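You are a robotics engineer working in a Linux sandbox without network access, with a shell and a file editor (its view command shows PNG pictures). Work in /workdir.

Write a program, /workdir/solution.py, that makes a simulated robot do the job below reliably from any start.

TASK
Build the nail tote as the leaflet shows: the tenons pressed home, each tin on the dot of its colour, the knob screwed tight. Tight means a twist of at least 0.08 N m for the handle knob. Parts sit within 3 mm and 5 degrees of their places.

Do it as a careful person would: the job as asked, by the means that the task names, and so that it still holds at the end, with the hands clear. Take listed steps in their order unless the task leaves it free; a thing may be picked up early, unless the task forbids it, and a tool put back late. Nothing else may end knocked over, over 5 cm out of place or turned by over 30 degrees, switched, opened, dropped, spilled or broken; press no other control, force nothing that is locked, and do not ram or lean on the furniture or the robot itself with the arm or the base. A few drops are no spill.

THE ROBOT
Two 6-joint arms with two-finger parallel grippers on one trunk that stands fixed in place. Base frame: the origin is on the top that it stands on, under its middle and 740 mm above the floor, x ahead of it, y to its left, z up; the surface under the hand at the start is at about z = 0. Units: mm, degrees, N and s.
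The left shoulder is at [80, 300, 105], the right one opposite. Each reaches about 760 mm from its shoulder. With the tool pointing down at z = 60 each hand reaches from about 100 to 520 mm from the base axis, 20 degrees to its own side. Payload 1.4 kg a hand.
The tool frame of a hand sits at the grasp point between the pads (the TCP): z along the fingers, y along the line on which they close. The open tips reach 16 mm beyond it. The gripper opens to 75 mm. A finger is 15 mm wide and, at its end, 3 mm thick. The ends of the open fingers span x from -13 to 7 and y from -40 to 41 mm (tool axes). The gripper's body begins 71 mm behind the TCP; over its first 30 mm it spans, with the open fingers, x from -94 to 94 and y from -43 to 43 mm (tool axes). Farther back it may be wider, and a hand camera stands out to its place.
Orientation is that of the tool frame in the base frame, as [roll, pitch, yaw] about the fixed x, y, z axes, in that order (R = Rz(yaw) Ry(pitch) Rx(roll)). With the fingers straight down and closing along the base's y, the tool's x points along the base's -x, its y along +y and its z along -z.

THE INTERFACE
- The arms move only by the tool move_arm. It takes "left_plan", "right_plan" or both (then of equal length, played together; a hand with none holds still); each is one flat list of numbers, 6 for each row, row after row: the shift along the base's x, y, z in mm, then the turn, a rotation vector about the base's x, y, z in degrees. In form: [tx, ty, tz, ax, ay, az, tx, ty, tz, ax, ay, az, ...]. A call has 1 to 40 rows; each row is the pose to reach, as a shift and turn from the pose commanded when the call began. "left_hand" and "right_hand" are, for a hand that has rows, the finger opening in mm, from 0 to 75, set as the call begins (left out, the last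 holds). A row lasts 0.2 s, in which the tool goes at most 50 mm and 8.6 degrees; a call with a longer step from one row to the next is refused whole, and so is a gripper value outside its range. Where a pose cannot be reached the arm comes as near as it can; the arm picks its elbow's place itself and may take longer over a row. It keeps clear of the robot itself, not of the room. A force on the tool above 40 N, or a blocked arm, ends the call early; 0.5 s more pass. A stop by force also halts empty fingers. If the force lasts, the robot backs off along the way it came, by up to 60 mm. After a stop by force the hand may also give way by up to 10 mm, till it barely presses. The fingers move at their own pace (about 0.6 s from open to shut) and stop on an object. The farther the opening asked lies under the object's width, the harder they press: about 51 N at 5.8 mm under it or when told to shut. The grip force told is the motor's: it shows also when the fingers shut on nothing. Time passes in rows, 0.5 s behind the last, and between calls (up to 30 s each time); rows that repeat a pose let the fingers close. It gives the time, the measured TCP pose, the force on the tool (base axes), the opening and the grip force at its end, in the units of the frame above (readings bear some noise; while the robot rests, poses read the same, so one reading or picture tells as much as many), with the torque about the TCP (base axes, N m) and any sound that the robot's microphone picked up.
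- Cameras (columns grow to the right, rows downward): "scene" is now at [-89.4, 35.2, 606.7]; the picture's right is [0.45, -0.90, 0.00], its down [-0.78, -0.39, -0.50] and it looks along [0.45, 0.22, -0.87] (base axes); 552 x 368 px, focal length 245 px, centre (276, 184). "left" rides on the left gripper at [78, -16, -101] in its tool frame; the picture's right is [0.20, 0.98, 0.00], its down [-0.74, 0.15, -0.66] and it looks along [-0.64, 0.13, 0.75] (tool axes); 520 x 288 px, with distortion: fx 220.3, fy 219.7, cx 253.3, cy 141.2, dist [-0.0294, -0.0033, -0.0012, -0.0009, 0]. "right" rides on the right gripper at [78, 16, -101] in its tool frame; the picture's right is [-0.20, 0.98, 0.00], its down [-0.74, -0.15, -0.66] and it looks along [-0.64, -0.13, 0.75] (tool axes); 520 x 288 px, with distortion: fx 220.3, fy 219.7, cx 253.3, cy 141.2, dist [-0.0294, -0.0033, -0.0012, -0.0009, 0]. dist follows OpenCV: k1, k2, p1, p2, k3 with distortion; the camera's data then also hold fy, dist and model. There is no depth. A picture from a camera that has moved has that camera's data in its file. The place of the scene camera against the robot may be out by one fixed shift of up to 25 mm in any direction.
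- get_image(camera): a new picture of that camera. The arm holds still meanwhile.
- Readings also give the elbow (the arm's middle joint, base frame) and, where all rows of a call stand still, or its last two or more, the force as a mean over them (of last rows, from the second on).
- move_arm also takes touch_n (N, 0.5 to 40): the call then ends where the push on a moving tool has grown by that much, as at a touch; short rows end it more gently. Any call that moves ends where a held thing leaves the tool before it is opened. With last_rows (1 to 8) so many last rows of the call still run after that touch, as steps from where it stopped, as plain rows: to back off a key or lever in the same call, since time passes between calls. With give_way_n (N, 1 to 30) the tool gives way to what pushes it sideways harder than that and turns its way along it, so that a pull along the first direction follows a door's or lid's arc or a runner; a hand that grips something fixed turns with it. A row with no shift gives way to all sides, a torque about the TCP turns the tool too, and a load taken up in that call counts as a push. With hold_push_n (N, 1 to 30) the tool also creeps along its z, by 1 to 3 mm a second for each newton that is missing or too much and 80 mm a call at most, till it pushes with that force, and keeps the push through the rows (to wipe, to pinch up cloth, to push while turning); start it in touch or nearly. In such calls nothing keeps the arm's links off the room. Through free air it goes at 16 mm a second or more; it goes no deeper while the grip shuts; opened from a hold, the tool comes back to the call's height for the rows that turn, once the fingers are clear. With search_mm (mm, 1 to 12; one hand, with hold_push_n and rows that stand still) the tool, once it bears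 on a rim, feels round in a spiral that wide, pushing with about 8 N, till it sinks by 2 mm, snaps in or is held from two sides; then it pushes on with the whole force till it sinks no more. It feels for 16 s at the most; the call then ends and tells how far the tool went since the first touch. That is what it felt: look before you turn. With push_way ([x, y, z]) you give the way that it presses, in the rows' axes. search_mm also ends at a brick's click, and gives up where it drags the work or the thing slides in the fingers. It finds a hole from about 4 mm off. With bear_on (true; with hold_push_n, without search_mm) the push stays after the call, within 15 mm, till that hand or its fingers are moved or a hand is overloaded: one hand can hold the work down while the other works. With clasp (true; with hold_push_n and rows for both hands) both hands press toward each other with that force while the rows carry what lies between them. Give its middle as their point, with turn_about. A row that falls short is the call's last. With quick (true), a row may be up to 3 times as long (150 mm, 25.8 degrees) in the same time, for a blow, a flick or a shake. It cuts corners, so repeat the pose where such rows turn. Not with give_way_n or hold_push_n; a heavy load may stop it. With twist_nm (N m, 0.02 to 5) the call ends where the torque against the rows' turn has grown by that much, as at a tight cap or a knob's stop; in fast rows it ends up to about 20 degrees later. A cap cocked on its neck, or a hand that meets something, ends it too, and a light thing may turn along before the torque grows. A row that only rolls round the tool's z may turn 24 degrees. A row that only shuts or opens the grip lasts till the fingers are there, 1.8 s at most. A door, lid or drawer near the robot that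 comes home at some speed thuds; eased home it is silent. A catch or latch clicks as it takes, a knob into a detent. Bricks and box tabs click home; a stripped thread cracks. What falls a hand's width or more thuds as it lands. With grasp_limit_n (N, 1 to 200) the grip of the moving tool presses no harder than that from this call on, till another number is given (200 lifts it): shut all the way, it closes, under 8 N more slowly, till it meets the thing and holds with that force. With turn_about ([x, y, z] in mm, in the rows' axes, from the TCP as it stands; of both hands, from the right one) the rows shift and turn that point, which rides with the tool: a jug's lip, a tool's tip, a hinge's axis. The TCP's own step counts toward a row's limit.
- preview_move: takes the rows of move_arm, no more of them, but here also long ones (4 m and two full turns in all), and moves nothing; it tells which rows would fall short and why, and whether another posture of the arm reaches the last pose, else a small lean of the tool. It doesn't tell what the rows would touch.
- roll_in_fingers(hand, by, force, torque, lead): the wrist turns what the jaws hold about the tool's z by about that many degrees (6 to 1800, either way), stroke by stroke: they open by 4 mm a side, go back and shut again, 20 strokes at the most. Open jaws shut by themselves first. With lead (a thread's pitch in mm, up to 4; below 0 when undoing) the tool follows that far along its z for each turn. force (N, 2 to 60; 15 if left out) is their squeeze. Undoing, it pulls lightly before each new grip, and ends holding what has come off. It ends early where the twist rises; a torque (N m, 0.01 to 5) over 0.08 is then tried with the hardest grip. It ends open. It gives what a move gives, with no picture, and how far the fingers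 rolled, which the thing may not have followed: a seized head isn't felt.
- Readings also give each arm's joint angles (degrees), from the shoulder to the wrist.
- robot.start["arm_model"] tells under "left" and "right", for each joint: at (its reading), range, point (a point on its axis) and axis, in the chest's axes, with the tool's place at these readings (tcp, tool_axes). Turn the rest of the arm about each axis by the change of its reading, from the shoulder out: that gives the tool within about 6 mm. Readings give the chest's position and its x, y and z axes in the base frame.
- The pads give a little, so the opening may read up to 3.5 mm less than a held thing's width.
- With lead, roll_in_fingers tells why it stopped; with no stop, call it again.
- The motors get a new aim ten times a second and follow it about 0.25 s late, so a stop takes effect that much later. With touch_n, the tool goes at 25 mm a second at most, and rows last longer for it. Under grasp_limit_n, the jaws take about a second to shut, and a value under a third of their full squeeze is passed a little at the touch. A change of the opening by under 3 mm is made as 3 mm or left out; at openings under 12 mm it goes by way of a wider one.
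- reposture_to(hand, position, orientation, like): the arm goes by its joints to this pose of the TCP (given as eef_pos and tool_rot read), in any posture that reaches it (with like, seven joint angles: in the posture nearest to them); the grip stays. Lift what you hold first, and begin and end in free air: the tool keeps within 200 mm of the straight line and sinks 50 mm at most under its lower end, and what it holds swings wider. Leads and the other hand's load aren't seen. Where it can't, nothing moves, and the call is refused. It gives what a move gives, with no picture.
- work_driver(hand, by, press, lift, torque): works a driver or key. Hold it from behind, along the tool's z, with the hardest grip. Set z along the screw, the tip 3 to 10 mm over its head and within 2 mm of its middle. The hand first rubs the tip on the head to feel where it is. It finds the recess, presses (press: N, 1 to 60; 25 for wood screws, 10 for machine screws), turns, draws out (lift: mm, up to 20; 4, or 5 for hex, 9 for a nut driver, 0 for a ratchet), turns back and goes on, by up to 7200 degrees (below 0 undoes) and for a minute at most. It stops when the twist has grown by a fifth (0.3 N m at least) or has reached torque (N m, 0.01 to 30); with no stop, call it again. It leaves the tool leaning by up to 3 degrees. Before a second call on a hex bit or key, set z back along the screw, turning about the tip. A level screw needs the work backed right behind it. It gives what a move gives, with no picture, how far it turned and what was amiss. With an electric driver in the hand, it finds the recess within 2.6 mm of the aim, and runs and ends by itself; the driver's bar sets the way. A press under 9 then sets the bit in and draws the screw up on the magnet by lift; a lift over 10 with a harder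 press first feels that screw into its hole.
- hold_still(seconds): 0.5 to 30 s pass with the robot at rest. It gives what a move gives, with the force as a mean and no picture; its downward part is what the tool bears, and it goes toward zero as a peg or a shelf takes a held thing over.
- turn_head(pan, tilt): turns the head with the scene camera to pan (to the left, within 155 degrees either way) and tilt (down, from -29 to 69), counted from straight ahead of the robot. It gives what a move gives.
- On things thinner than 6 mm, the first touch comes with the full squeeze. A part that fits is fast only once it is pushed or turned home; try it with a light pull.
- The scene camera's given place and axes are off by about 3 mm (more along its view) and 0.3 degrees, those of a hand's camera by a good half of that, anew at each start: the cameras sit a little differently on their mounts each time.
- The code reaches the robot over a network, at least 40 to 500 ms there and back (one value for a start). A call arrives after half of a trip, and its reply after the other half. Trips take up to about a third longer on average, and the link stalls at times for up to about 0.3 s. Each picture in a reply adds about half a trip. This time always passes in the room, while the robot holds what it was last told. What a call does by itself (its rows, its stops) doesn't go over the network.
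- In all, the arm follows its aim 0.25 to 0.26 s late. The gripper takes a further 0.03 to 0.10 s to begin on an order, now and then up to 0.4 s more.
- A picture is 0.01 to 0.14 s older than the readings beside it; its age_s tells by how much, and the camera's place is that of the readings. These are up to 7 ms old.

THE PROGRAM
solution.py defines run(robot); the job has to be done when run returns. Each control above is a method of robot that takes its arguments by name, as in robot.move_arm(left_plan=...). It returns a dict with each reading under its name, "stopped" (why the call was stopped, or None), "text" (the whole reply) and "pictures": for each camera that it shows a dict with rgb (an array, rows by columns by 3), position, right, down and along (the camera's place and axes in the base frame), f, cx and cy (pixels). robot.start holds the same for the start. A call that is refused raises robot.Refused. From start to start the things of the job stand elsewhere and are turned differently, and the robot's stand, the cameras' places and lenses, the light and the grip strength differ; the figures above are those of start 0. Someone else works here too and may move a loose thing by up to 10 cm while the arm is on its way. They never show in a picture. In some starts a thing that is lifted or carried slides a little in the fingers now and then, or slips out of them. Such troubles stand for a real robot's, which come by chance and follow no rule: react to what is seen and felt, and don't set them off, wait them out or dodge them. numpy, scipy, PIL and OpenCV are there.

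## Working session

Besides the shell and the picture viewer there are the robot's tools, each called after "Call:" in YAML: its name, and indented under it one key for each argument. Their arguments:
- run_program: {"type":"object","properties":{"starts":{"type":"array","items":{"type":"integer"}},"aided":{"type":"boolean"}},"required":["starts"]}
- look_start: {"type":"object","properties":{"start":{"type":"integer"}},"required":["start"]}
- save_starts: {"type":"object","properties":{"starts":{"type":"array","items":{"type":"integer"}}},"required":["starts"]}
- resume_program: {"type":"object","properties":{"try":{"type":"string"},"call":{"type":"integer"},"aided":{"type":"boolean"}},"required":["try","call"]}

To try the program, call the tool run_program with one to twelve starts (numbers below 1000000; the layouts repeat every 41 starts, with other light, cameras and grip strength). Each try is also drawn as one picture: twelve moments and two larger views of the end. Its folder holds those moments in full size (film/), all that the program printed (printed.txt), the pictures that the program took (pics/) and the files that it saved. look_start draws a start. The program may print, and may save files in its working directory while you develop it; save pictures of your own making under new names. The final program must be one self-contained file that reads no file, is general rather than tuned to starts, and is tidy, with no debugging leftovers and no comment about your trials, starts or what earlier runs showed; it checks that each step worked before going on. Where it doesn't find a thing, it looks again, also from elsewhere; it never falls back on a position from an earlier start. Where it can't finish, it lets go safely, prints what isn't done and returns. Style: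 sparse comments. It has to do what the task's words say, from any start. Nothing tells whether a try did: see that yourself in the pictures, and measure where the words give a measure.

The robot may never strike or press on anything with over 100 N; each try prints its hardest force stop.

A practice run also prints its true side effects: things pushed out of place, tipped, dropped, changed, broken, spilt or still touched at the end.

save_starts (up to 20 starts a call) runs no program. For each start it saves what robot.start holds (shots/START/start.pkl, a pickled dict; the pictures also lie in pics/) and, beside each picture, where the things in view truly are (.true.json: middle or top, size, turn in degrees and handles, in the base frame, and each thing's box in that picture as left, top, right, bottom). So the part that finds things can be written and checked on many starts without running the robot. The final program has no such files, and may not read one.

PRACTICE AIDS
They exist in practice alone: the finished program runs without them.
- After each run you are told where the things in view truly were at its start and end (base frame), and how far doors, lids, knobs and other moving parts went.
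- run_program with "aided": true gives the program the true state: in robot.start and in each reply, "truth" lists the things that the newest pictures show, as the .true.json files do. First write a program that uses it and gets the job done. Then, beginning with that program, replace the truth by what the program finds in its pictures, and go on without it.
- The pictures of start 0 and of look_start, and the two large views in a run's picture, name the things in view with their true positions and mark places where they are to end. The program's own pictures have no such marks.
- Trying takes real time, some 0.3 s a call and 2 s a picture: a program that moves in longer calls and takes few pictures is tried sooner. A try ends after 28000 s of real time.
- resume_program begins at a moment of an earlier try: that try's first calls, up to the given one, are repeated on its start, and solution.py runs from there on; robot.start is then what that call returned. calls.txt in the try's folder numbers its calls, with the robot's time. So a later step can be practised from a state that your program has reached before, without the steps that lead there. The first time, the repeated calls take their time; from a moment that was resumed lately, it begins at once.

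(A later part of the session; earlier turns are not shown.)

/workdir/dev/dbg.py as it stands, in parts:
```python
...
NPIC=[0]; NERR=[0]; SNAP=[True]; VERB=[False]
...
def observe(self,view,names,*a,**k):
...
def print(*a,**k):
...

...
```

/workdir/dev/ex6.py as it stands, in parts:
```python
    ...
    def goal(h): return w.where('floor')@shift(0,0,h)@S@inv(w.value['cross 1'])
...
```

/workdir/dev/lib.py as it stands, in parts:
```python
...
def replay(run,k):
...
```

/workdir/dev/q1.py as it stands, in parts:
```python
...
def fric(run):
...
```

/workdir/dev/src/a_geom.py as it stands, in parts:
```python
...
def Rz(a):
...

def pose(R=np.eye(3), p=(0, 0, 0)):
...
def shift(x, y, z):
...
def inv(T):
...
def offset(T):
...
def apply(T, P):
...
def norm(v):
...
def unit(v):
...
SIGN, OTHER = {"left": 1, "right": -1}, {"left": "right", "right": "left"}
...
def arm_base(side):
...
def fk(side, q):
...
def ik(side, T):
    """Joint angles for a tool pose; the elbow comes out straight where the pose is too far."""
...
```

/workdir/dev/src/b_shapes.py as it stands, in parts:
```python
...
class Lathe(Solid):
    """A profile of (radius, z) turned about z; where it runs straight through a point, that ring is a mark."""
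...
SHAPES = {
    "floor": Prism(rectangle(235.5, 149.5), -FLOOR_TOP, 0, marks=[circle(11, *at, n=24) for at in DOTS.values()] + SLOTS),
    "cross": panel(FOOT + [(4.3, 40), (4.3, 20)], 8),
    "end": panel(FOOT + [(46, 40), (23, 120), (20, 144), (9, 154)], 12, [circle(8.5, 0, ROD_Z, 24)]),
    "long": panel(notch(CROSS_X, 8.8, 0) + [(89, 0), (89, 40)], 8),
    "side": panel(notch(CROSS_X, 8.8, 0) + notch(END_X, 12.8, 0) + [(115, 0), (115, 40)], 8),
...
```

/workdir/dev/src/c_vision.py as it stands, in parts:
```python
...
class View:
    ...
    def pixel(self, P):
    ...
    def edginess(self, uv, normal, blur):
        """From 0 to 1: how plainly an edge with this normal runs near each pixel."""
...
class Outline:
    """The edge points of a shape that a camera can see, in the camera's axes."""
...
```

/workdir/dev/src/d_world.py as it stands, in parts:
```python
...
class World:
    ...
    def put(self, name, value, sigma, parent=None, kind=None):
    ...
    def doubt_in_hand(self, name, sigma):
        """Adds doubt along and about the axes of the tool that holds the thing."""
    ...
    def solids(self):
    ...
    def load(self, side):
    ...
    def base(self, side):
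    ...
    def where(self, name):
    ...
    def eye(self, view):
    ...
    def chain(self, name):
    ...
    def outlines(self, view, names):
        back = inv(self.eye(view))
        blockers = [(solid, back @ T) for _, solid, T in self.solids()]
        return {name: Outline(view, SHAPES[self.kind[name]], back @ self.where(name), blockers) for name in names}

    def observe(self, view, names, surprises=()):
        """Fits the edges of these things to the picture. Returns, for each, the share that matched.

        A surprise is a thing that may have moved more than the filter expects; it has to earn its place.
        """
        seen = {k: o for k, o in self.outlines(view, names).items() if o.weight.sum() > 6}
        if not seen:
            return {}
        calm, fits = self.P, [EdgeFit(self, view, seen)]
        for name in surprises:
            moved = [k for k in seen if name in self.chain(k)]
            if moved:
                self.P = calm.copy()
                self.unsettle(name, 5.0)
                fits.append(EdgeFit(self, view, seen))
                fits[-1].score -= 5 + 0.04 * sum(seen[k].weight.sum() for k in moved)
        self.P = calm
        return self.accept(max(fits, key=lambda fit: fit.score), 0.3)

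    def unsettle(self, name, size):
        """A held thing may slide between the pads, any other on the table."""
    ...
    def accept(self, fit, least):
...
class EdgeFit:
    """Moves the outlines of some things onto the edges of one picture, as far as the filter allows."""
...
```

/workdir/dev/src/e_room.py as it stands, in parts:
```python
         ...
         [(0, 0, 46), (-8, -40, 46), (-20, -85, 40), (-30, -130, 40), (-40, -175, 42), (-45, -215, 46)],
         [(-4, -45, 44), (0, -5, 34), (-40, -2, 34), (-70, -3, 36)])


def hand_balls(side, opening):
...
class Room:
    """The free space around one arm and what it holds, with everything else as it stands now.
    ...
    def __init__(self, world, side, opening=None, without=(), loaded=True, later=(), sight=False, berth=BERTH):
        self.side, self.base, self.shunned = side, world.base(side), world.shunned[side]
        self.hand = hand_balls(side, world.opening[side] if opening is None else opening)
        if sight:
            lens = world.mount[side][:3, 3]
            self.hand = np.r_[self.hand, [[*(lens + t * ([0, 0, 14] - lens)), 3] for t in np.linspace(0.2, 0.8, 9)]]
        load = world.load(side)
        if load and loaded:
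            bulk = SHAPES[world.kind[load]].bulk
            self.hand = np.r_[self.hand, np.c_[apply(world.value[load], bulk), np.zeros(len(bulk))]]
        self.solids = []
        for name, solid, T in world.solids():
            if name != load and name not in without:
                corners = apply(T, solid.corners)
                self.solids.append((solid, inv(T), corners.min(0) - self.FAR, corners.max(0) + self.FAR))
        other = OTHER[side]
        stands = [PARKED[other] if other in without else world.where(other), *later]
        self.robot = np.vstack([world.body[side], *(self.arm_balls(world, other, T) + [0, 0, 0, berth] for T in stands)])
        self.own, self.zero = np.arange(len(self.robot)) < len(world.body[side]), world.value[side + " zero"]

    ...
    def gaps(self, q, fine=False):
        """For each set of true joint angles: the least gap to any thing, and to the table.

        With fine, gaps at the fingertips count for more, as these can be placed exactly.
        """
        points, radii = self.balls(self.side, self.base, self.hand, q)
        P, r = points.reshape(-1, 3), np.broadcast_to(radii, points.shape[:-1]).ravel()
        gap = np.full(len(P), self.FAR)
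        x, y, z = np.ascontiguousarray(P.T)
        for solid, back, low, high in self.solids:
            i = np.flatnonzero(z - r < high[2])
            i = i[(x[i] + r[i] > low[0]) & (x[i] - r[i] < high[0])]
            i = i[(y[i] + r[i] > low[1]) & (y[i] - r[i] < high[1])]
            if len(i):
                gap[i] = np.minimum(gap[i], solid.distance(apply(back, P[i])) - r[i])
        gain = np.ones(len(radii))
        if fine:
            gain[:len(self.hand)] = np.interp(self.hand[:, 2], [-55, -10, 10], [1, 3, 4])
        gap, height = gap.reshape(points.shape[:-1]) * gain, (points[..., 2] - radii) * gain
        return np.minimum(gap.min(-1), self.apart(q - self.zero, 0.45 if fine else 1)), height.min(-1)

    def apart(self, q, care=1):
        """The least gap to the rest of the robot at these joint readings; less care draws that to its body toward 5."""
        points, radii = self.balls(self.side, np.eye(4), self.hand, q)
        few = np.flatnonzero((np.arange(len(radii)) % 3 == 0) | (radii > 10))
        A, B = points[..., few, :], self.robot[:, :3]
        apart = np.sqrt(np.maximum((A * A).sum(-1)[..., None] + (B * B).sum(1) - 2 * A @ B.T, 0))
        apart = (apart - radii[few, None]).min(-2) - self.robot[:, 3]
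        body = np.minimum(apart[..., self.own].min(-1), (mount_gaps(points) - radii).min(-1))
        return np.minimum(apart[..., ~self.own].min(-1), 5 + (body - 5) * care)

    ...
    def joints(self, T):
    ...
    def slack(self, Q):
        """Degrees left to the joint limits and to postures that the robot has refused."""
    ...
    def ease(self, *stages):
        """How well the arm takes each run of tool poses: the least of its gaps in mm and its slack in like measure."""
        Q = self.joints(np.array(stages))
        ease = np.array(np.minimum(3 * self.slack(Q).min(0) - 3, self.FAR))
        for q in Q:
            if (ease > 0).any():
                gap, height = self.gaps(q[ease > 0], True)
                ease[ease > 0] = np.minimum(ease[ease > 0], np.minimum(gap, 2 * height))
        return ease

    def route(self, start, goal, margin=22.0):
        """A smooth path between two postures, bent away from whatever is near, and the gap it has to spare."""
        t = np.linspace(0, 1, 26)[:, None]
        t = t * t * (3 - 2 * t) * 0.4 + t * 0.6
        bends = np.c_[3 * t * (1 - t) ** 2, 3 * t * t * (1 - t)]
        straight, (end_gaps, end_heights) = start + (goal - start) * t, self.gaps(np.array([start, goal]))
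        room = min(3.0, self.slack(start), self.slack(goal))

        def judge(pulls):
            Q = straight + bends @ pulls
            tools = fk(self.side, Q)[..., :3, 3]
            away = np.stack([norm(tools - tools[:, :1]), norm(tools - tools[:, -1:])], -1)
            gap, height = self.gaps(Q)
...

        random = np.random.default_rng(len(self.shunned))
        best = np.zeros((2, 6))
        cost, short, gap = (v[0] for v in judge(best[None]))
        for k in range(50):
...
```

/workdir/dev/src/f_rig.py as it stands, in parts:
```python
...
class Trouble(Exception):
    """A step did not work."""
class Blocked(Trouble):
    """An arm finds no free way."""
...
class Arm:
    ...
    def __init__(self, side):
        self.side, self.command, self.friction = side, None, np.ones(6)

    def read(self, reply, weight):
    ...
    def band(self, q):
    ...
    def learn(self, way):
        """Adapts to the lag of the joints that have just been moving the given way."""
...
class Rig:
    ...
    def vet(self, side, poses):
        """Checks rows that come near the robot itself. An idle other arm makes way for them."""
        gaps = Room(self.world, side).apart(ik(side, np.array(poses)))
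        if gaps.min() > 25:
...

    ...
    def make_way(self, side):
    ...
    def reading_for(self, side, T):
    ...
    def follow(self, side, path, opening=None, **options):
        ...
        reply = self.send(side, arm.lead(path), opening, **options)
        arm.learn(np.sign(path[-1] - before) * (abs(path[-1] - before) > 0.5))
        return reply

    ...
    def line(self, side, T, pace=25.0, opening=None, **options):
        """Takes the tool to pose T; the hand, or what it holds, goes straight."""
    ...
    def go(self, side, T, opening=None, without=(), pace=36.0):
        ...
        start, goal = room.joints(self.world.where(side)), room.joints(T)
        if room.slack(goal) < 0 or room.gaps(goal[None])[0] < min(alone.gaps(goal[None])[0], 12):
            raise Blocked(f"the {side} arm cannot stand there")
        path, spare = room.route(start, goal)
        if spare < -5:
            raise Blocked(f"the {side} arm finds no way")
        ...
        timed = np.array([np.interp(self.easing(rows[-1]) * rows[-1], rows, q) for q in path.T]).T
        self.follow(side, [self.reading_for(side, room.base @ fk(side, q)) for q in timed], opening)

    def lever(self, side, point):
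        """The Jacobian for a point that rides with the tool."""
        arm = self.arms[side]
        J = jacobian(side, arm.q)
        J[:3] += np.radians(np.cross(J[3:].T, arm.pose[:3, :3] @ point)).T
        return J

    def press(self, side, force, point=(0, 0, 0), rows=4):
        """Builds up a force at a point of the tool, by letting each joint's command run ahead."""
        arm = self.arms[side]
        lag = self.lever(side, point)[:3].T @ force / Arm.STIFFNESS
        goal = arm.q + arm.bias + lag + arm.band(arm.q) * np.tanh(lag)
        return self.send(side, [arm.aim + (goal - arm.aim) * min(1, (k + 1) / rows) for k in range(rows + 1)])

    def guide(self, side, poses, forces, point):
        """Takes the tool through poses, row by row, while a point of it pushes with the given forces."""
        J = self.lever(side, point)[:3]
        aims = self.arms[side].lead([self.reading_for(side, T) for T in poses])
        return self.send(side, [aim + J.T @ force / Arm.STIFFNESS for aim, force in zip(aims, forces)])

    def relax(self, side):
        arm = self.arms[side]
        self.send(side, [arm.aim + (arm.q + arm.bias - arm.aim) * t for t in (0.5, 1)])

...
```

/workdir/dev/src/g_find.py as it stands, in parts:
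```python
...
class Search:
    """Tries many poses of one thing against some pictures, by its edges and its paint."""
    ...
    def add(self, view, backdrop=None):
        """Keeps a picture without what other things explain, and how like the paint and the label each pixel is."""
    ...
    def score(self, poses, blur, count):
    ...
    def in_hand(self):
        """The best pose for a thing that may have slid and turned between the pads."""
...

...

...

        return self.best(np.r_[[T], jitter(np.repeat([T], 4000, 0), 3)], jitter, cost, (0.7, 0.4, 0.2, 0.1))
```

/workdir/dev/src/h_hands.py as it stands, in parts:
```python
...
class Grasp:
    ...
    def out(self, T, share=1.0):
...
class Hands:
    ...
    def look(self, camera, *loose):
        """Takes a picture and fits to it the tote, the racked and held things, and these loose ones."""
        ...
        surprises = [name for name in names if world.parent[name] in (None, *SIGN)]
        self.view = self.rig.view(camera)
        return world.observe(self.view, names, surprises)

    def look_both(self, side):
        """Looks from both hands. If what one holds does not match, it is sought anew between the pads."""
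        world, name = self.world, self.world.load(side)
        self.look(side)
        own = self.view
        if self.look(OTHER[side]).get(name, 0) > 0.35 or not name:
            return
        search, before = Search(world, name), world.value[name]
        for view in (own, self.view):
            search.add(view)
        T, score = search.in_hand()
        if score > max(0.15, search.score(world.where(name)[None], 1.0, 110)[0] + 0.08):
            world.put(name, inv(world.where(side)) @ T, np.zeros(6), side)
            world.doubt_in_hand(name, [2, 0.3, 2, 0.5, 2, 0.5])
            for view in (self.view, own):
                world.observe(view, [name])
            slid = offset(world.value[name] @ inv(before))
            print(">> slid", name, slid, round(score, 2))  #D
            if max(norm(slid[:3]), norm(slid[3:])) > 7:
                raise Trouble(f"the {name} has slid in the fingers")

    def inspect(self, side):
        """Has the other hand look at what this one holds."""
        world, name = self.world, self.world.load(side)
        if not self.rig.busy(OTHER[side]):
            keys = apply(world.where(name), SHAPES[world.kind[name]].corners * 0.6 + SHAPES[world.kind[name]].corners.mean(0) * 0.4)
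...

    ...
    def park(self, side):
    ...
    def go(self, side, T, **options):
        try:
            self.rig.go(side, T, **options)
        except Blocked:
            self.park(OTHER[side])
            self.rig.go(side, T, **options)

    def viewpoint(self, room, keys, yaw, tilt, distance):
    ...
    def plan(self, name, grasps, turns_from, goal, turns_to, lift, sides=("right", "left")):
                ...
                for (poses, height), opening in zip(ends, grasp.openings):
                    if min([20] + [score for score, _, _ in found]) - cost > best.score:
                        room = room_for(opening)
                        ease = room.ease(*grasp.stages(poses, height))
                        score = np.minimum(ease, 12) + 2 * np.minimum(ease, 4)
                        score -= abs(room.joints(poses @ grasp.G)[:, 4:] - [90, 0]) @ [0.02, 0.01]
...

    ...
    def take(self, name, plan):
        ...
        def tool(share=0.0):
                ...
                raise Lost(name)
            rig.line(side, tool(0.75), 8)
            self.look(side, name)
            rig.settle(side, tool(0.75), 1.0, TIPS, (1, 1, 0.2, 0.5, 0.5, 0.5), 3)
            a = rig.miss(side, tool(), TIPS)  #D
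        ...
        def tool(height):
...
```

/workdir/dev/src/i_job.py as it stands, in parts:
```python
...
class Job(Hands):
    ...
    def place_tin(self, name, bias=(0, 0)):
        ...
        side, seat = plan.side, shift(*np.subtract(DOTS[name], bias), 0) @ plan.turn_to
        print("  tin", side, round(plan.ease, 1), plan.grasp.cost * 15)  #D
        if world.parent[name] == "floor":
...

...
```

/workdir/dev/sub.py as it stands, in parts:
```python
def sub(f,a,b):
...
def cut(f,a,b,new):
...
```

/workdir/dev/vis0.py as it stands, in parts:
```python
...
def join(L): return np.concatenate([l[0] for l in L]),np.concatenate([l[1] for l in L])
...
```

View /tmp/a.png

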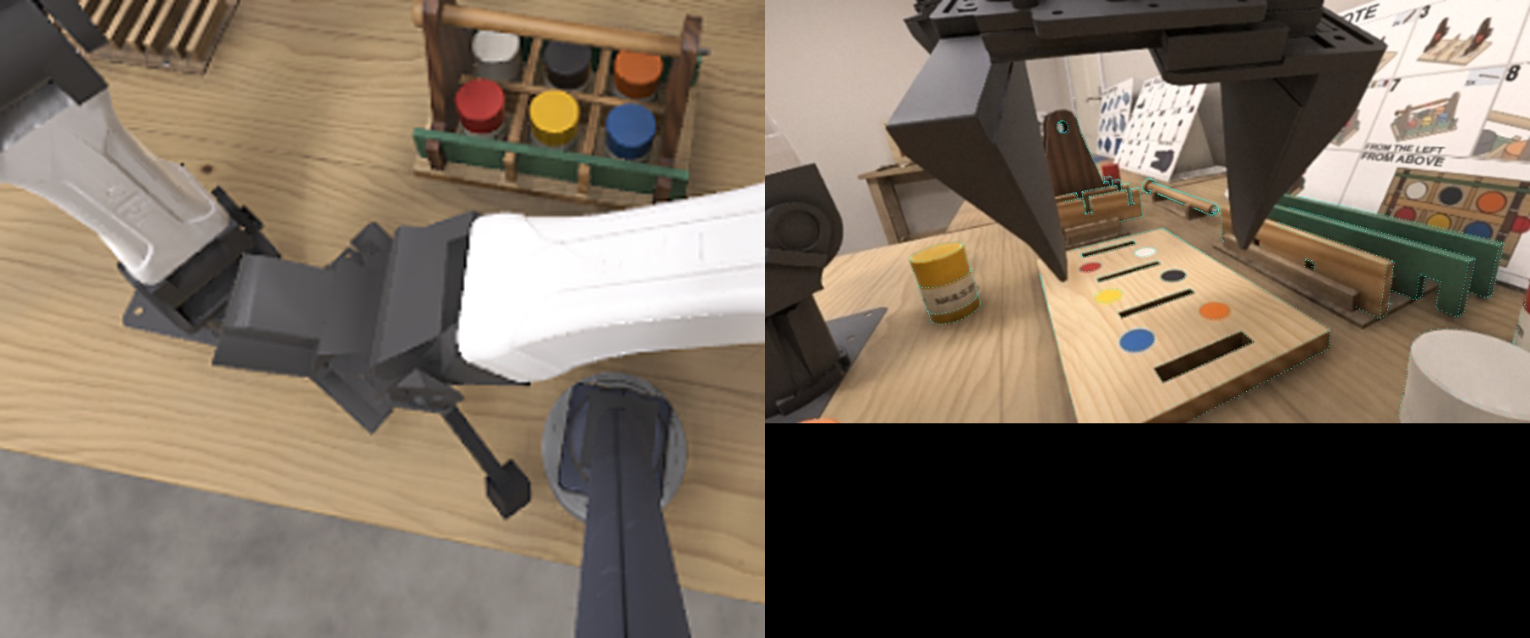

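```bash
cd /workdir/dev; cat > _t.py <<'E'
from lib import *
import collections
S=collections.defaultdict(list)
for d in sorted(glob.glob('../runs/054_*')):
    f=open(d+'/fric.pkl','rb'); k=0
    while True:
        try: e=pickle.load(f)
        except EOFError: break
        k+=1
        if e[8] in('go','line'):
            lag=e[3]-e[4]-e[5][1]; dist=norm(fk(e[0],e[3])[:3,3]-fk(e[0],e[4])[:3,3])
            S[e[8]].append((abs(lag[:3]).max(),abs(lag[3:]).max(),norm(e[9]),dist,d[-2:],k))
for k,v in S.items():
    A=np.array([x[:4] for x in v]); print(k,len(v)); print(np.percentile(A,[50,90,99,99.7,100],axis=0))
    print([(round(x[0],1),round(x[1],1),round(x[2]),x[4],x[5]) for x in sorted(v,reverse=True)[:12]])
E
python3 _t.py
cat > q60.py <<'E'
from lib import *
import re,sys
for run in sys.argv[1:]:
    L=open(f'../runs/{run}/log.txt').read().split('\n'); n=0; out=[]
    for a,b in zip(L,L[1:]):
        A,B=a.split(),b.split()
        if A[:1]==['see']==B[:1] and {A[2],B[2]}=={'l','r'}:
            w,v,names,ar=replay(run,int(B[1])); side={'l':'left','r':'right'}[A[2]]; name=w.load(side)
            if not name: continue
            n+=1
            if run.endswith('54') and n>5: break
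            own=replay(run,int(A[1]))[1]; t0=time.time()
            share=w.observe(v,names,*ar).get(name,0)
            s=Search(w,name); s.add(own); s.add(v); T,score=s.in_hand(); now=s.score(w.where(name)[None],1.0,110)[0]
            slid=offset(inv(w.where(side))@T@inv(w.value[name]))
            out.append('%s:%s %.2f %.2f%+.2f %.0f/%.0f'%(B[1],name[:3],share,now,score-now,norm(slid[:3]),norm(slid[3:])))
    print(run[-2:],'%.1fs'%(time.time()-t0),' | '.join(out),flush=True)
E
(OMP_NUM_THREADS=1 python3 q60.py 054_start54 054_start43 054_start44 > /tmp/r1.txt & OMP_NUM_THREADS=1 python3 q60.py 054_start61 054_start55  > /tmp/r2.txt; wait); cat /tmp/r1.txt /tmp/r2.txt
```

```text
go 961
[[ 1.15  1.18  3.7   7.53]
 [ 1.55  1.65  6.28 11.31]
 [ 2.09  2.28  8.5  16.59]
 [ 2.3   2.63  9.52 18.26]
 [ 3.32  4.27 10.08 25.62]]
[(np.float64(3.3), np.float64(2.1), 9, '66', 536), (np.float64(2.4), np.float64(0.9), 8, '47', 360), (np.float64(2.4), np.float64(2.6), 8, '61', 271), (np.float64(2.3), np.float64(1.9), 10, '44', 189), (np.float64(2.3), np.float64(1.6), 8, '48', 200), (np.float64(2.2), np.float64(2.0), 8, '44', 398), (np.float64(2.2), np.float64(1.5), 7, '45', 151), (np.float64(2.2), np.float64(1.3), 9, '66', 13), (np.float64(2.1), np.float64(1.8), 8, '43', 7), (np.float64(2.1), np.float64(0.9), 4, '54', 7), (np.float64(2.1), np.float64(1.7), 4, '45', 129), (np.float64(2.0), np.float64(1.3), 7, '55', 422)]
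line 1955
[[ 1.35  1.05  3.17  9.05]
 [ 1.89  1.59  7.05 16.87]
 [ 3.25  3.17 13.33 34.22]
 [ 3.41  6.36 13.92 48.23]
 [ 6.82  8.69 21.76 70.76]]
[(np.float64(6.8), np.float64(4.8), 22, '66', 541), (np.float64(4.0), np.float64(3.6), 14, '66', 537), (np.float64(3.8), np.float64(7.2), 11, '48', 315), (np.float64(3.5), np.float64(7.5), 10, '48', 321), (np.float64(3.5), np.float64(8.7), 11, '48', 310), (np.float64(3.5), np.float64(1.5), 11, '48', 577), (np.float64(3.4), np.float64(1.0), 13, '48', 433), (np.float64(3.4), np.float64(1.6), 14, '48', 445), (np.float64(3.4), np.float64(1.4), 13, '48', 522), (np.float64(3.3), np.float64(1.6), 14, '48', 510), (np.float64(3.3), np.float64(0.9), 14, '48', 464), (np.float64(3.3), np.float64(1.1), 13, '48', 622)]
54 2.1s 30:cro 0.52 0.13+0.00 0/0 | 32:cro 0.35 0.12+0.04 12/1 | 34:cro 0.35 0.07+0.03 14/0 | 36:cro 0.38 0.04+0.06 14/0 | 38:cro 0.37 0.07+0.06 14/0
43 3.7s 50:cro 0.42 0.16+0.01 0/1 | 52:cro 0.41 0.13+0.00 0/0 | 59:cro 0.47 0.16+0.00 1/1 | 61:cro 0.43 0.08-0.00 0/0 | 68:end 0.58 0.19-0.01 0/1 | 70:end 0.53 0.19-0.00 1/0 | 72:end 0.55 0.20+0.00 0/0 | 79:end 0.45 0.20+0.00 0/0 | 81:end 0.54 0.17+0.00 1/0 | 88:lon 0.54 0.15+0.02 1/0 | 90:lon 0.54 0.09-0.00 0/0 | 92:lon 0.45 -0.01+0.00 0/0 | 98:sid 0.38 0.14+0.01 0/0 | 100:sid 0.32 0.13+0.00 1/1 | 102:sid 0.29 0.13+0.01 1/0 | 108:sid 0.48 0.18+0.01 1/0 | 110:sid 0.41 0.19+0.01 1/0 | 112:sid 0.41 0.16+0.01 0/1 | 187:rod 0.78 0.08+0.00 1/0 | 189:rod 0.73 0.06+0.01 25/2 | 191:rod 0.54 0.12+0.00 1/0 | 193:rod 0.52 0.10+0.00 0/0 | 195:rod 0.67 0.10+0.00 0/0 | 197:rod 0.56 0.11+0.00 3/1 | 199:rod 0.51 0.08+0.01 1/1 | 203:rod 0.00 -0.05+0.00 1/0 | 205:rod 0.00 -0.03+0.02 2/0 | 207:rod 0.41 0.08+0.01 3/0 | 209:rod 0.45 0.09-0.00 0/0 | 211:rod 0.49 0.06+0.00 4/0 | 213:rod 0.47 0.06+0.00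 2/1 | 215:rod 0.40 0.03+0.02 3/0 | 217:rod 0.47 0.03+0.02 3/0 | 224:kno 0.66 0.03+0.02 10/57 | 226:kno 0.00 0.09+0.10 6/34 | 229:rod 0.00 0.05-0.00 0/0
44 3.6s 27:cro 0.52 0.14+0.00 1/1 | 29:cro 0.53 0.15+0.00 1/1 | 36:cro 0.53 0.10-0.00 1/1 | 38:cro 0.54 0.10+0.00 1/1 | 45:end 0.70 0.19-0.00 2/1 | 47:end 0.60 0.19-0.00 0/0 | 49:end 0.61 0.20+0.00 0/0 | 56:end 0.57 0.22+0.00 1/0 | 58:end 0.60 0.19+0.00 1/0 | 65:lon 0.69 0.19+0.00 0/0 | 67:lon 0.63 0.09-0.00 0/0 | 69:lon 0.58 0.03-0.00 0/0 | 75:sid 0.50 0.17+0.00 0/0 | 77:sid 0.57 0.16-0.00 0/0 | 79:sid 0.47 0.07+0.01 1/0 | 85:sid 0.42 0.20+0.00 0/0 | 87:sid 0.46 0.26+0.00 1/0 | 149:rod 0.00 0.00+0.00 1/2 | 151:rod 0.00 -0.01+0.00 3/2 | 153:rod 0.59 0.15-0.00 0/0 | 155:rod 0.57 0.15+0.00 0/0 | 157:rod 0.67 0.14+0.00 0/0 | 159:rod 0.61 0.13+0.01 1/0 | 161:rod 0.48 0.16-0.00 1/0 | 165:rod 0.00 -0.05+0.00 2/0 | 167:rod 0.00 -0.01+0.01 1/1 | 169:rod 0.43 0.14+0.00 1/0 | 171:rod 0.42 0.13+0.00 1/0 | 173:rod 0.48 0.10-0.00 4/0 | 175:rod 0.55 0.10+0.00 1/0 | 177:rod 0.52 0.06+0.01 3/0 | 179:rod 0.52 0.06+0.01 3/0 | 190:kno 0.00 0.15+0.07 26/27 | 192:kno 0.00 0.14+0.09 24/24 | 195:rod 0.00 0.05-0.00 0/0
61 3.6s 39:cro 0.57 0.21-0.00 1/0 | 41:cro 0.58 0.24-0.00 0/0 | 48:cro 0.55 0.16-0.00 0/0 | 50:cro 0.49 0.08-0.00 1/0 | 57:end 0.69 0.19-0.00 1/1 | 59:end 0.70 0.20+0.01 1/0 | 66:end 0.64 0.25-0.00 1/0 | 68:end 0.63 0.19+0.00 0/0 | 75:lon 0.69 0.14+0.00 0/0 | 77:lon 0.58 0.10-0.00 0/0 | 79:lon 0.57 0.03+0.01 1/1 | 81:lon 0.54 0.02-0.00 0/0 | 87:sid 0.54 0.16+0.01 0/0 | 89:sid 0.55 0.16+0.01 0/0 | 95:sid 0.50 0.18+0.01 1/1 | 97:sid 0.48 0.26+0.01 0/0 | 142:yel 0.48 0.41+0.01 1/1 | 175:rod 0.00 -0.00+0.01 2/1 | 177:rod 0.00 -0.01+0.01 3/5 | 179:rod 0.65 0.19-0.01 0/0 | 181:rod 0.62 0.18-0.00 1/0 | 183:rod 0.70 0.16+0.00 1/0 | 185:rod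 0.63 0.16-0.00 0/0 | 187:rod 0.54 0.13+0.01 2/0 | 191:rod 0.00 -0.05+0.00 1/1 | 193:rod 0.00 -0.00-0.00 1/1 | 195:rod 0.50 0.16+0.00 1/0 | 197:rod 0.53 0.15-0.00 0/0 | 199:rod 0.52 0.13+0.01 5/0 | 201:rod 0.62 0.11+0.00 0/0 | 203:rod 0.58 0.11+0.01 1/0 | 205:rod 0.61 0.12+0.00 2/0 | 207:rod 0.60 0.11+0.00 1/0 | 209:rod 0.53 0.11+0.01 8/0 | 211:rod 0.54 0.11+0.01 1/0 | 213:rod 0.57 0.11+0.00 0/0 | 215:rod 0.64 0.11+0.01 3/0 | 217:rod 0.59 0.12-0.00 0/0 | 219:rod 0.62 0.11+0.01 0/0 | 221:rod 0.60 0.11+0.00 2/0 | 223:rod 0.47 0.12+0.00 1/0 | 225:rod 0.56 0.11+0.00 0/1 | 227:rod 0.59 0.11+0.00 0/0 | 229:rod 0.65 0.11+0.00 0/1 | 231:rod 0.55 0.11-0.00 0/0 | 233:rod 0.63 0.11+0.01 2/0 | 235:rod 0.59 0.11+0.00 0/0 | 238:rod 0.00 -0.01+0.01 11/17 | 240:rod 0.00 -0.00+0.01 11/16 | 242:rod 0.50 0.09-0.00 0/0 | 244:rod 0.53 0.07+0.00 1/0 | 246:rod 0.62 0.06+0.00 0/0 | 248:rod 0.49 0.04-0.00 1/1 | 250:rod 0.49 0.04-0.00 2/0 | 252:rod 0.48 0.04+0.02 37/11 | 254:rod 0.54 0.04+0.00 0/0 | 256:rod 0.53 0.05-0.00 1/0 | 258:rod 0.51 0.09-0.00 0/0 | 260:rod 0.54 0.09+0.00 1/0 | 262:rod 0.53 0.09+0.00 0/0 | 269:kno 0.00 0.04+0.00 2/6 | 271:kno 0.00 0.10+0.09 6/24 | 274:rod 0.00 0.04-0.00 0/0
55 3.7s 37:cro 0.66 0.24-0.00 0/0 | 39:cro 0.56 0.28-0.00 0/0 | 46:cro 0.59 0.16-0.00 0/0 | 48:cro 0.66 0.10+0.00 1/0 | 55:end 0.65 0.17+0.01 0/0 | 57:end 0.64 0.22+0.00 0/0 | 59:end 0.71 0.20+0.01 1/1 | 61:end 0.66 0.21+0.01 0/0 | 63:end 0.67 0.19+0.00 0/0 | 70:end 0.65 0.29+0.00 0/0 | 72:end 0.66 0.26+0.00 1/0 | 79:lon 0.71 0.18-0.00 0/0 | 81:lon 0.65 0.09-0.00 0/0 | 83:lon 0.70 0.06-0.00 1/0 | 85:lon 0.63 0.04-0.00 0/0 | 91:sid 0.49 0.14+0.00 0/0 | 93:sid 0.53 0.14+0.00 0/0 | 95:sid 0.53 0.09+0.01 3/1 | 103:sid 0.59 0.18+0.00 0/0 | 105:sid 0.58 0.26+0.01 0/0 | 107:sid 0.49 0.24+0.01 1/0 | 109:sid 0.57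 0.20+0.01 2/1 | 173:rod 0.64 0.08+0.00 15/0 | 175:rod 0.49 0.07+0.01 21/4 | 177:rod 0.65 0.17-0.00 0/0 | 179:rod 0.51 0.14+0.00 0/0 | 181:rod 0.68 0.15+0.00 1/0 | 183:rod 0.64 0.14-0.01 0/0 | 185:rod 0.57 0.13+0.00 1/0 | 189:rod 0.00 -0.06+0.00 1/0 | 191:rod 0.00 -0.02+0.01 3/0 | 193:rod 0.67 0.09-0.00 0/0 | 195:rod 0.63 0.07+0.01 3/1 | 197:rod 0.65 0.08+0.01 2/0 | 199:rod 0.72 0.08-0.00 2/0 | 201:rod 0.68 0.08+0.00 1/0 | 203:rod 0.68 0.08+0.01 36/5 | 205:rod 0.56 0.07+0.01 2/0 | 212:kno 0.00 0.01+0.01 11/36 | 214:kno 0.00 0.05+0.08 8/35 | 217:rod 0.00 0.05-0.00 0/0
```

```bash
cd /workdir/dev; cat > q60.py <<'E'
from lib import *
import re,sys
def judge(w,name,views,T=None):
    w=copy.deepcopy(w); side=w.parent[name]
    if T is not None: w.put(name,inv(w.where(side))@T,np.zeros(6),side)
    w.doubt_in_hand(name,[2,.3,2,.5,2,.5]); out=[]
    for v in views:
        seen={k:o for k,o in w.outlines(v,[name]).items() if o.weight.sum()>6}
        if seen:
            f=EdgeFit(w,v,seen); out.append((f.score,f.weight.sum())); w.accept(f,0.3)
    return np.array(out).sum(0) if out else np.zeros(2),w.where(name)
for run in sys.argv[1:]:
    L=open(f'../runs/{run}/log.txt').read().split('\n'); n=0; out=[]
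    for a,b in zip(L,L[1:]):
        A,B=a.split(),b.split()
        if A[:1]==['see']==B[:1] and {A[2],B[2]}=={'l','r'}:
            w,v,names,ar=replay(run,int(B[1])); side={'l':'left','r':'right'}[A[2]]; name=w.load(side)
            if not name: continue
            n+=1
            if run.endswith('54') and n>9: break
            own=replay(run,int(A[1]))[1]; t0=time.time()
            share=w.observe(v,names,*ar).get(name,0)
            s=Search(w,name); s.add(own); s.add(v); T,score=s.in_hand(); now=s.score(w.where(name)[None],1.0,110)[0]
            P=SHAPES[w.kind[name]].corners
            if norm(apply(T,P)-apply(w.where(name),P)).max()>4:
                (a,wa),Ta=judge(w,name,(v,own)); (b,wb),Tb=judge(w,name,(v,own),T)
                out.append('%s:%s %.2f %+.2f d%.0f %.0f/%.0f>%.0f/%.0f'%(B[1],name[:3],share,score-now,norm(apply(Tb,P)-apply(w.where(name),P)).max(),a,wa,b,wb))
    print(run[-2:],n,' | '.join(out),flush=True)
E
(OMP_NUM_THREADS=1 python3 q60.py 054_start54 054_start43 054_start44 > /tmp/r1.txt & OMP_NUM_THREADS=1 python3 q60.py 054_start47 054_start55  > /tmp/r2.txt; wait); cat /tmp/r1.txt /tmp/r2.txt; grep -h '>> slid' ../runs/05*/log.txt ../runs/049*/log.txt | head
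```

```text
54 10 32:cro 0.35 +0.04 d13 86/198>116/182 | 34:cro 0.35 +0.03 d14 53/191>98/192 | 36:cro 0.38 +0.06 d15 59/190>88/184 | 38:cro 0.37 +0.06 d15 60/182>94/181 | 40:cro 0.38 +0.05 d15 57/184>85/179 | 42:cro 0.40 +0.02 d15 56/188>91/187 | 44:cro 0.35 +0.06 d20 62/183>93/183 | 47:cro 0.33 +0.04 d21 58/169>101/182
43 36 189:rod 0.73 +0.01 d24 49/83>42/97 | 224:kno 0.66 +0.02 d22 6/8>6/20 | 226:kno 0.00 +0.10 d13 11/23>7/20
44 35 151:rod 0.00 +0.00 d4 25/50>24/45 | 190:kno 0.00 +0.07 d34 12/18>6/33 | 192:kno 0.00 +0.09 d32 12/24>3/18
47 37 53:end 0.64 +0.02 d36 147/212>55/295 | 174:rod 0.61 +0.00 d23 57/98>36/117 | 176:rod 0.62 +0.00 d23 51/90>35/114 | 198:rod 0.61 +0.02 d32 92/126>91/143 | 202:rod 0.69 +0.01 d15 89/123>89/138 | 211:kno 0.00 +0.00 d8 5/6>5/6 | 213:kno 0.00 +0.03 d11 8/15>6/14
55 41 173:rod 0.64 +0.00 d15 55/94>46/103 | 175:rod 0.49 +0.01 d20 51/91>40/109 | 203:rod 0.68 +0.01 d35 75/108>60/127 | 212:kno 0.00 +0.01 d20 0/0>0/0 | 214:kno 0.00 +0.08 d15 11/23>6/20
>> slid end 2 [-3.5  0.5  2.4  0.2 -0.6  0.4] 0.23
>> slid end 2 [-3.2  0.5  0.8  0.2 -0.5  0.3] 0.45
>> slid end 2 [ 8.9 -0.  19.2 -0.3  1.2 -0.1] 0.44
>> slid cross 1 [-4.  -0.1 10.1 -0.1 -2.2 -0. ] 0.26
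```

```bash
cd /workdir/dev; cp -r src /tmp/src_054; cat > _e.py <<'E'
from sub import *
# --- world: weigh, tote share
sub('d_world','''        seen = {k: o for k, o in self.outlines(view, names).items() if o.weight.sum() > 6}
        if not seen:
            return {}
        calm,''','''        seen = self.outlines(view, names)
        if not seen:
            return {}
        calm,''')
sub('d_world','''        return {name: Outline(view, SHAPES[self.kind[name]], back @ self.where(name), blockers) for name in names}
''','''        outlines = {name: Outline(view, SHAPES[self.kind[name]], back @ self.where(name), blockers) for name in names}
        return {name: outline for name, outline in outlines.items() if outline.weight.sum() > 6}
''')
sub('d_world','''        return self.accept(max(fits, key=lambda fit: fit.score), 0.3)
''','''        shares = self.accept(max(fits, key=lambda fit: fit.score), 0.3)
        tote = {name: seen[name].weight.sum() for name in self.family("floor") if name in seen}
        if sum(tote.values()) > 100:
            shares["tote"] = sum(shares.get(name, 0) * weight for name, weight in tote.items()) / sum(tote.values())
        return shares

    def family(self, name):
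        """A thing and all that it carries."""
        return [other for other in self.kind if name in self.chain(other)]

    def weigh(self, name, poses, views):
        """Tries other poses for a thing on some views and takes one that fits far better. Returns how far it went."""
        start, parent, best = self.where(name), self.parent[name], (-np.inf, None)
        for T in [start, *poses]:
            trial, score = copy.deepcopy(self), 10 * (T is start)
            trial.put(name, inv(self.where(parent)) @ T, np.zeros(6), parent)
            trial.unsettle(name, 3.0)
            for view in views:
                seen = trial.outlines(view, self.family(name))
                if seen:
                    fit = EdgeFit(trial, view, seen)
                    score += fit.score - 0.25 * fit.weight.sum()
                    trial.accept(fit, 0.3)
            best = max(best, (score, self if T is start else trial), key=lambda b: b[0])
        self.value, self.P = best[1].value, best[1].P
        return self.distance(name, start)

    def distance(self, name, T):
        """How far any corner of a thing is from where it would be at pose T."""
        corners = SHAPES[self.kind[name]].corners
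        return norm(apply(T, corners) - apply(self.where(name), corners)).max()

    def pushes(self, view, name):
        """The few poses on the table, round a thing's own, at which its edges and those it carries match best."""
        start, found = self.value[name], []
        steps = np.array([[x, y, 0] for x in range(-120, 121, 5) for y in range(-120, 121, 5)], float)
        for yaw in range(-70, 71, 5):
            self.value[name] = start @ pose(Rz(yaw))
            outlines = self.outlines(view, self.family(name)).values()
            if outlines:
                P, ahead, weight = (np.concatenate([getattr(o, k) for o in outlines]) for k in ("points", "ahead", "weight"))
                i = np.searchsorted(np.cumsum(weight), np.linspace(0, weight.sum() - 0.01, 300))
                normal = unit(view.pixel(ahead[i]) - view.pixel(P[i]))[:, ::-1] * [-1, 1]
                match = view.edginess(view.pixel(P[i] + (steps @ self.eye(view)[:3, :3])[:, None]), normal, 1.0).mean(1)
                found.append((match.max(), shift(*steps[match.argmax()]) @ self.value[name]))
        self.value[name] = start
        return [T for _, T in sorted(found, key=lambda f: -f[0])[:5]]
''')
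# --- hands
cut('h_hands','''        self.view = self.rig.view(camera)
        return world.observe(self.view, names, surprises)''','''    def inspect(self, side):''','''        self.view = self.rig.view(camera)
        shares = world.observe(self.view, names, surprises)
        if shares.get("tote", 1) < 0.3 and len(world.family("floor")) > 1:
            scene = self.rig.view("scene")
            moved = world.weigh("floor", world.pushes(scene, "floor"), (scene, self.view))
            print("  sought tote", round(moved, 1), offset(world.where("floor")))  #D
            if moved > 5:
                raise Trouble("the tote has been pushed")
        return shares

    def look_both(self, side):
        """Looks from both hands, and makes sure that what one of them holds has not slid between the pads."""
        world, name, views = self.world, self.world.load(side), []
        for camera in (side, OTHER[side]):
            self.look(camera)
            views.insert(0, self.view)
        if name not in (None, "knob"):
            search = Search(world, name)
            for view in views:
                search.add(view)
            T = search.in_hand()
            if world.distance(name, T) > 4:
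                moved = world.weigh(name, [T], views)
                print(">> slid" if moved else "  not slid", name, round(moved, 1), NPIC[0])  #D
                if moved > 9:
                    raise Trouble(f"the {name} has slid in the fingers")

''')
sub('g_find','jitter, cost, (0.7, 0.4, 0.2, 0.1))','jitter, cost, (0.7, 0.4, 0.2, 0.1))[0]')
sub('h_hands','''        try:
            self.rig.go(side, T, **options)
        except Blocked:
            self.park(OTHER[side])
''','''        room = Room(self.world, side)
        if room.apart(room.joints(T) - room.zero)[1] < 25:
            self.rig.make_way(side)
        try:
            self.rig.go(side, T, **options)
        except Blocked:
            self.park(OTHER[side])
''')
sub('h_hands','if min([20] + [score','if min([24] + [score')
sub('h_hands','score = np.minimum(ease, 12) + 2 * np.minimum(ease, 4)','score = 1.5 * (np.minimum(ease, 12) + np.minimum(ease, 4))')
sub('h_hands','''            rig.line(side, tool(0.75), 8)
''','''            rig.line(side, tool(0.75), 8)
            rig.ensure_free(side)
''')
sub('i_job','''        print("  tin", side''','''        rig.make_way(side)
        print("  tin", side''')
# --- room
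sub('e_room','''        for name, solid, T in world.solids():
            if name != load''','''        other = OTHER[side]
        for name, solid, T in world.solids() + [("shoulder", SHOULDER, world.base(other) @ shift(*arm_base(other)[:2], 0))]:
            if name != load''')
sub('e_room','''        other = OTHER[side]
        stands =''','''        stands =''')
sub('e_room','''         [(-4, -45, 44), (0, -5, 34), (-40, -2, 34), (-70, -3, 36)])
''','''         [(-4, -45, 44), (0, -5, 34), (-40, -2, 34), (-70, -3, 36)])
SHOULDER = Lathe([(0, 0), (38, 0), (38, 55), (66, 75), (66, 150), (0, 150)])
''')
sub('e_room','''the least gap to any thing, and to the table.

        With fine, gaps at the fingertips count for more, as these can be placed exactly.''','''the least gap to any thing, to the robot's body, its other arm and the table.

        With fine, gaps at the fingertips count for more, as these can be placed exactly.''')
sub('e_room','''        return np.minimum(gap.min(-1), self.apart(q - self.zero, 0.45 if fine else 1)), height.min(-1)

    def apart(self, q, care=1):
        """The least gap to the rest of the robot at these joint readings; less care draws that to its body toward 5."""''',
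'''        return np.array([gap.min(-1), *self.apart(q - self.zero), height.min(-1)])

    def apart(self, q):
        """The least gaps to the robot's body and to its other arm, at these joint readings."""''')
sub('e_room','''        return np.minimum(apart[..., ~self.own].min(-1), 5 + (body - 5) * care)''','''        return np.array([body, apart[..., ~self.own].min(-1)])''')
sub('e_room','''                gap, height = self.gaps(q[ease > 0], True)
                ease[ease > 0] = np.minimum(ease[ease > 0], np.minimum(gap, 2 * height))''','''                thing, body, arm, table = self.gaps(q[ease > 0], True)
                ease[ease > 0] = np.min([ease[ease > 0], thing, 2.7 + 0.45 * body, arm, 2 * table], 0)''')
cut('e_room','''        straight, (end_gaps, end_heights) =''','''        random = np.random.default_rng(len(self.shunned))''','''        straight, ends = start + (goal - start) * t, self.gaps(np.array([start, goal]))[:, None, None]
        room = min(3.0, self.slack(start), self.slack(goal))
        growth, wanted = np.array([[0.2, 0.2, 0.2, 0.4], [margin, margin, margin, self.CRUISE]])[..., None, None]

        def judge(pulls):
            Q = straight + bends @ pulls
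            tools, gaps = fk(self.side, Q)[..., :3, 3], self.gaps(Q)
            away = np.stack([norm(tools - tools[:, :1]), norm(tools - tools[:, -1:])], -1)
            short = np.minimum((ends + growth[..., None] * away).min(-1), wanted) - gaps
            short = (np.maximum(short, 0).T * [1, 0.7, 0.7, 0.5]).sum(-1).T + 5 * np.maximum(room - self.slack(Q), 0)
            spare = gaps - np.minimum((ends + 0.05 * away).min(-1) - 5, [[[5]], [[0]], [[-5]], [[5]]])
            length = norm(np.diff(tools, axis=1)).sum(1) + 2 * norm(np.diff(Q, axis=1)).sum(1)
            return length + 12 * short.sum(1) + 60 * short.max(1), short.max(1), spare.min((0, 2))

''')
cut('e_room','''        cost, short, gap = (v[0]''',None,'''        cost, short, spare = (v[0] for v in judge(best[None]))
        for k in range(60):
            if short < 1 + k / 6 and spare > 0:
                break
            size = np.array([22, 25, 22, 28, 18, 25]) * random.choice([0.15, 0.4, 1.0], (20, 1, 1))
            pulls = best * (k > 2) + size * (random.normal(size=(20, 2, 6)) + random.normal(size=(20, 1, 6)))
            results = judge(pulls)
            i = results[0].argmin()
            if results[0][i] < cost:
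                best, (cost, short, spare) = pulls[i], (v[i] for v in results)
        return straight + bends @ best, spare


''')
sub('e_room','random = np.random.default_rng(len(self.shunned))','random = np.random.default_rng()')
# --- rig
sub('f_rig','self.side, self.command, self.friction = side, None, np.ones(6)','self.side, self.command, self.friction, self.trail = side, None, np.ones(6), []')
sub('f_rig','gaps = Room(self.world, side).apart(ik(side, np.array(poses)))','gaps = Room(self.world, side).apart(ik(side, np.array(poses))).min(0)')
sub('f_rig','''        arm.learn(np.sign''','''        arm.trail = arm.trail[-100:] + list(path)
        arm.learn(np.sign''')
sub('f_rig','''        if room.slack(goal) < 0 or room.gaps(goal[None])[0] < min(alone.gaps(goal[None])[0], 12):''','''        if room.slack(goal) < 0 or room.gaps(goal[None])[2] < min(alone.gaps(goal[None])[:3].min(), 12):''')
sub('f_rig','if spare < -5:','if spare < 0:')
sub('f_rig','''        self.follow(side, [self.reading_for(side, room.base @ fk(side, q)) for q in timed], opening)
''','''        try:
            self.follow(side, [self.reading_for(side, room.base @ fk(side, q)) for q in timed], opening)
        except Blocked:
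            self.retrace(side)
            raise
        self.ensure_free(side)

    def retrace(self, side, rows=0):
        """Takes an arm back the way it came, by so many rows and until it is clear of the robot's body."""
        arm = self.arms[side]
        way = arm.trail[::-1]
        clear = [k for k, q in enumerate(way) if k >= rows and Room(self.world, side).apart(q)[0] > 12]
        if clear and clear[0]:
            print("  retrace", side, clear[0])  #D
            self.follow(side, way[:clear[0] + 1])
            arm.trail = way[clear[0]:][::-1]

    def ensure_free(self, side):
        """Backs off if an arm is held up where the air should be free."""
        arm = self.arms[side]
        if (abs(arm.lag) - arm.band(arm.q) > [2, 2, 2, 5, 5, 5]).any():
            self.world.shunned[side].append(arm.q)
            self.retrace(side, 6)
            raise Blocked(f"the {side} arm is held up")
''')
E
python3 _e.py; grep -n 'gaps(\|apart(' src/*.py | grep -v 'def \|mount_gaps'; cat sub.py; sed -n 1,60p src/c_vision.py
```

```text
src/e_room.py:93:        return np.array([gap.min(-1), *self.apart(q - self.zero), height.min(-1)])
src/e_room.py:123:                thing, body, arm, table = self.gaps(q[ease > 0], True)
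src/e_room.py:132:        straight, ends = start + (goal - start) * t, self.gaps(np.array([start, goal]))[:, None, None]
src/e_room.py:138:            tools, gaps = fk(self.side, Q)[..., :3, 3], self.gaps(Q)
src/f_rig.py:137:        gaps = Room(self.world, side).apart(ik(side, np.array(poses))).min(0)
src/f_rig.py:231:        if room.slack(goal) < 0 or room.gaps(goal[None])[2] < min(alone.gaps(goal[None])[:3].min(), 12):
src/f_rig.py:251:        clear = [k for k, q in enumerate(way) if k >= rows and Room(self.world, side).apart(q)[0] > 12]
src/h_hands.py:237:        if room.apart(room.joints(T) - room.zero)[1] < 25:
src/h_hands.py:418:            gaps = room.gaps(room.joints(np.array([raised(world.where(side), h) for h in heights])))
def sub(f,a,b):
    import glob
    p=glob.glob('/workdir/dev/src/'+f+'*')[0]; s=open(p).read(); assert s.count(a)==1,(f,a,s.count(a)); open(p,'w').write(s.replace(a,b))
def cut(f,a,b,new):
    "replace from the start of a up to (not including) b"
    import glob
    p=glob.glob('/workdir/dev/src/'+f+'*')[0]; s=open(p).read(); assert s.count(a)==1,(f,a,s.count(a)); i=s.index(a); j=s.index(b,i+len(a)) if b else len(s); open(p,'w').write(s[:i]+new+s[j:])
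# ---------------------------------------------------------------- pictures

class View:
    """One picture, with its lens and the camera's pose as it was read."""

    def __init__(self, camera, picture):
        self.camera, self.rgb = camera, np.ascontiguousarray(picture["rgb"])
        self.height, self.width = self.rgb.shape[:2]
        u, _, v = np.linalg.svd(np.array([picture[k] for k in ("right", "down", "along")], float).T)
        self.read = pose(u @ v, picture["position"])
        self.focal = np.array([picture["f"], picture.get("fy", picture["f"])], float)
        self.centre = np.array([picture["cx"], picture["cy"]]) - 0.5
        self.lens = np.array(picture.get("dist", np.zeros(5)), float)
        self.image = self.rgb.astype(np.float32)
        self.image *= np.clip(150 / max(np.percentile(self.image.max(2), 60), 1), 0.8, 2.5)
        self.free = np.zeros((self.height, self.width), np.uint8)
        self.free[3:-3, 3:-3] = 1
        self.slopes = {}

    def pixel(self, P):
        xy = P[..., :2] / np.maximum(P[..., 2:], 1.0)
        x, y = xy[..., 0], xy[..., 1]
        k1, k2, p1, p2 = self.lens[:4]
        r = np.minimum(x * x + y * y, 2.6)
        gain = 1 + r * (k1 + r * k2)
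        bent = [x * gain + 2 * p1 * x * y + p2 * (r + 2 * x * x), y * gain + 2 * p2 * x * y + p1 * (r + 2 * y * y)]
        return np.stack(bent, -1) * self.focal + self.centre

    def ray(self, uv):
        uv = np.asarray(uv, float)
        P = np.concatenate([(uv - self.centre) / self.focal, np.ones(uv.shape[:-1] + (1,))], -1)
        for _ in range(5):
            P[..., :2] += (uv - self.pixel(P)) / self.focal
        return P

    @staticmethod
    def sample(image, uv):
        n = uv.size // 2
        grid = np.resize(uv.astype(np.float32), (n // 100 + 1, 100, 2))
        out = cv2.remap(image, grid, None, cv2.INTER_LINEAR, borderMode=cv2.BORDER_CONSTANT)
        return out.reshape(-1, *image.shape[2:])[:n].reshape(uv.shape[:-1] + image.shape[2:])

    def mask(self, P):
        """Leaves out what lies behind the hull of these points, given in the camera's axes."""
        if P[:, 2].max() > 15:
            uv = self.pixel(np.maximum(P, [-np.inf, -np.inf, 15]))
            hull = cv2.convexHull(np.round(np.clip(uv, -3000, 3000)).astype(np.int32))
            cv2.fillConvexPoly(self.free, hull, 0)
            cv2.polylines(self.free, [hull], True, 0, 7)

    def edges(self, uv, normal, reach):
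        """Places and strengths of the colour steps along each normal."""
        s = np.arange(-reach - 1, reach + 1.01, 0.5)
        line = uv[:, None] + normal[:, None] * s[:, None]
        across = normal[:, None, ::-1] * [-1, 1]
        profile = sum(self.sample(self.image, line + k * across) for k in (-1, 0, 1)) / 3
        step = norm(profile[:, 2:] - profile[:, :-2])
        a, b, c = step[:, :-2], step[:, 1:-1], step[:, 2:]
        peak = (b > a) & (b >= c) & (b > 7)
        place = s[2:-2] + peak * 0.25 * (a - c) / np.minimum(a - 2 * b + c, -1e-6)
```

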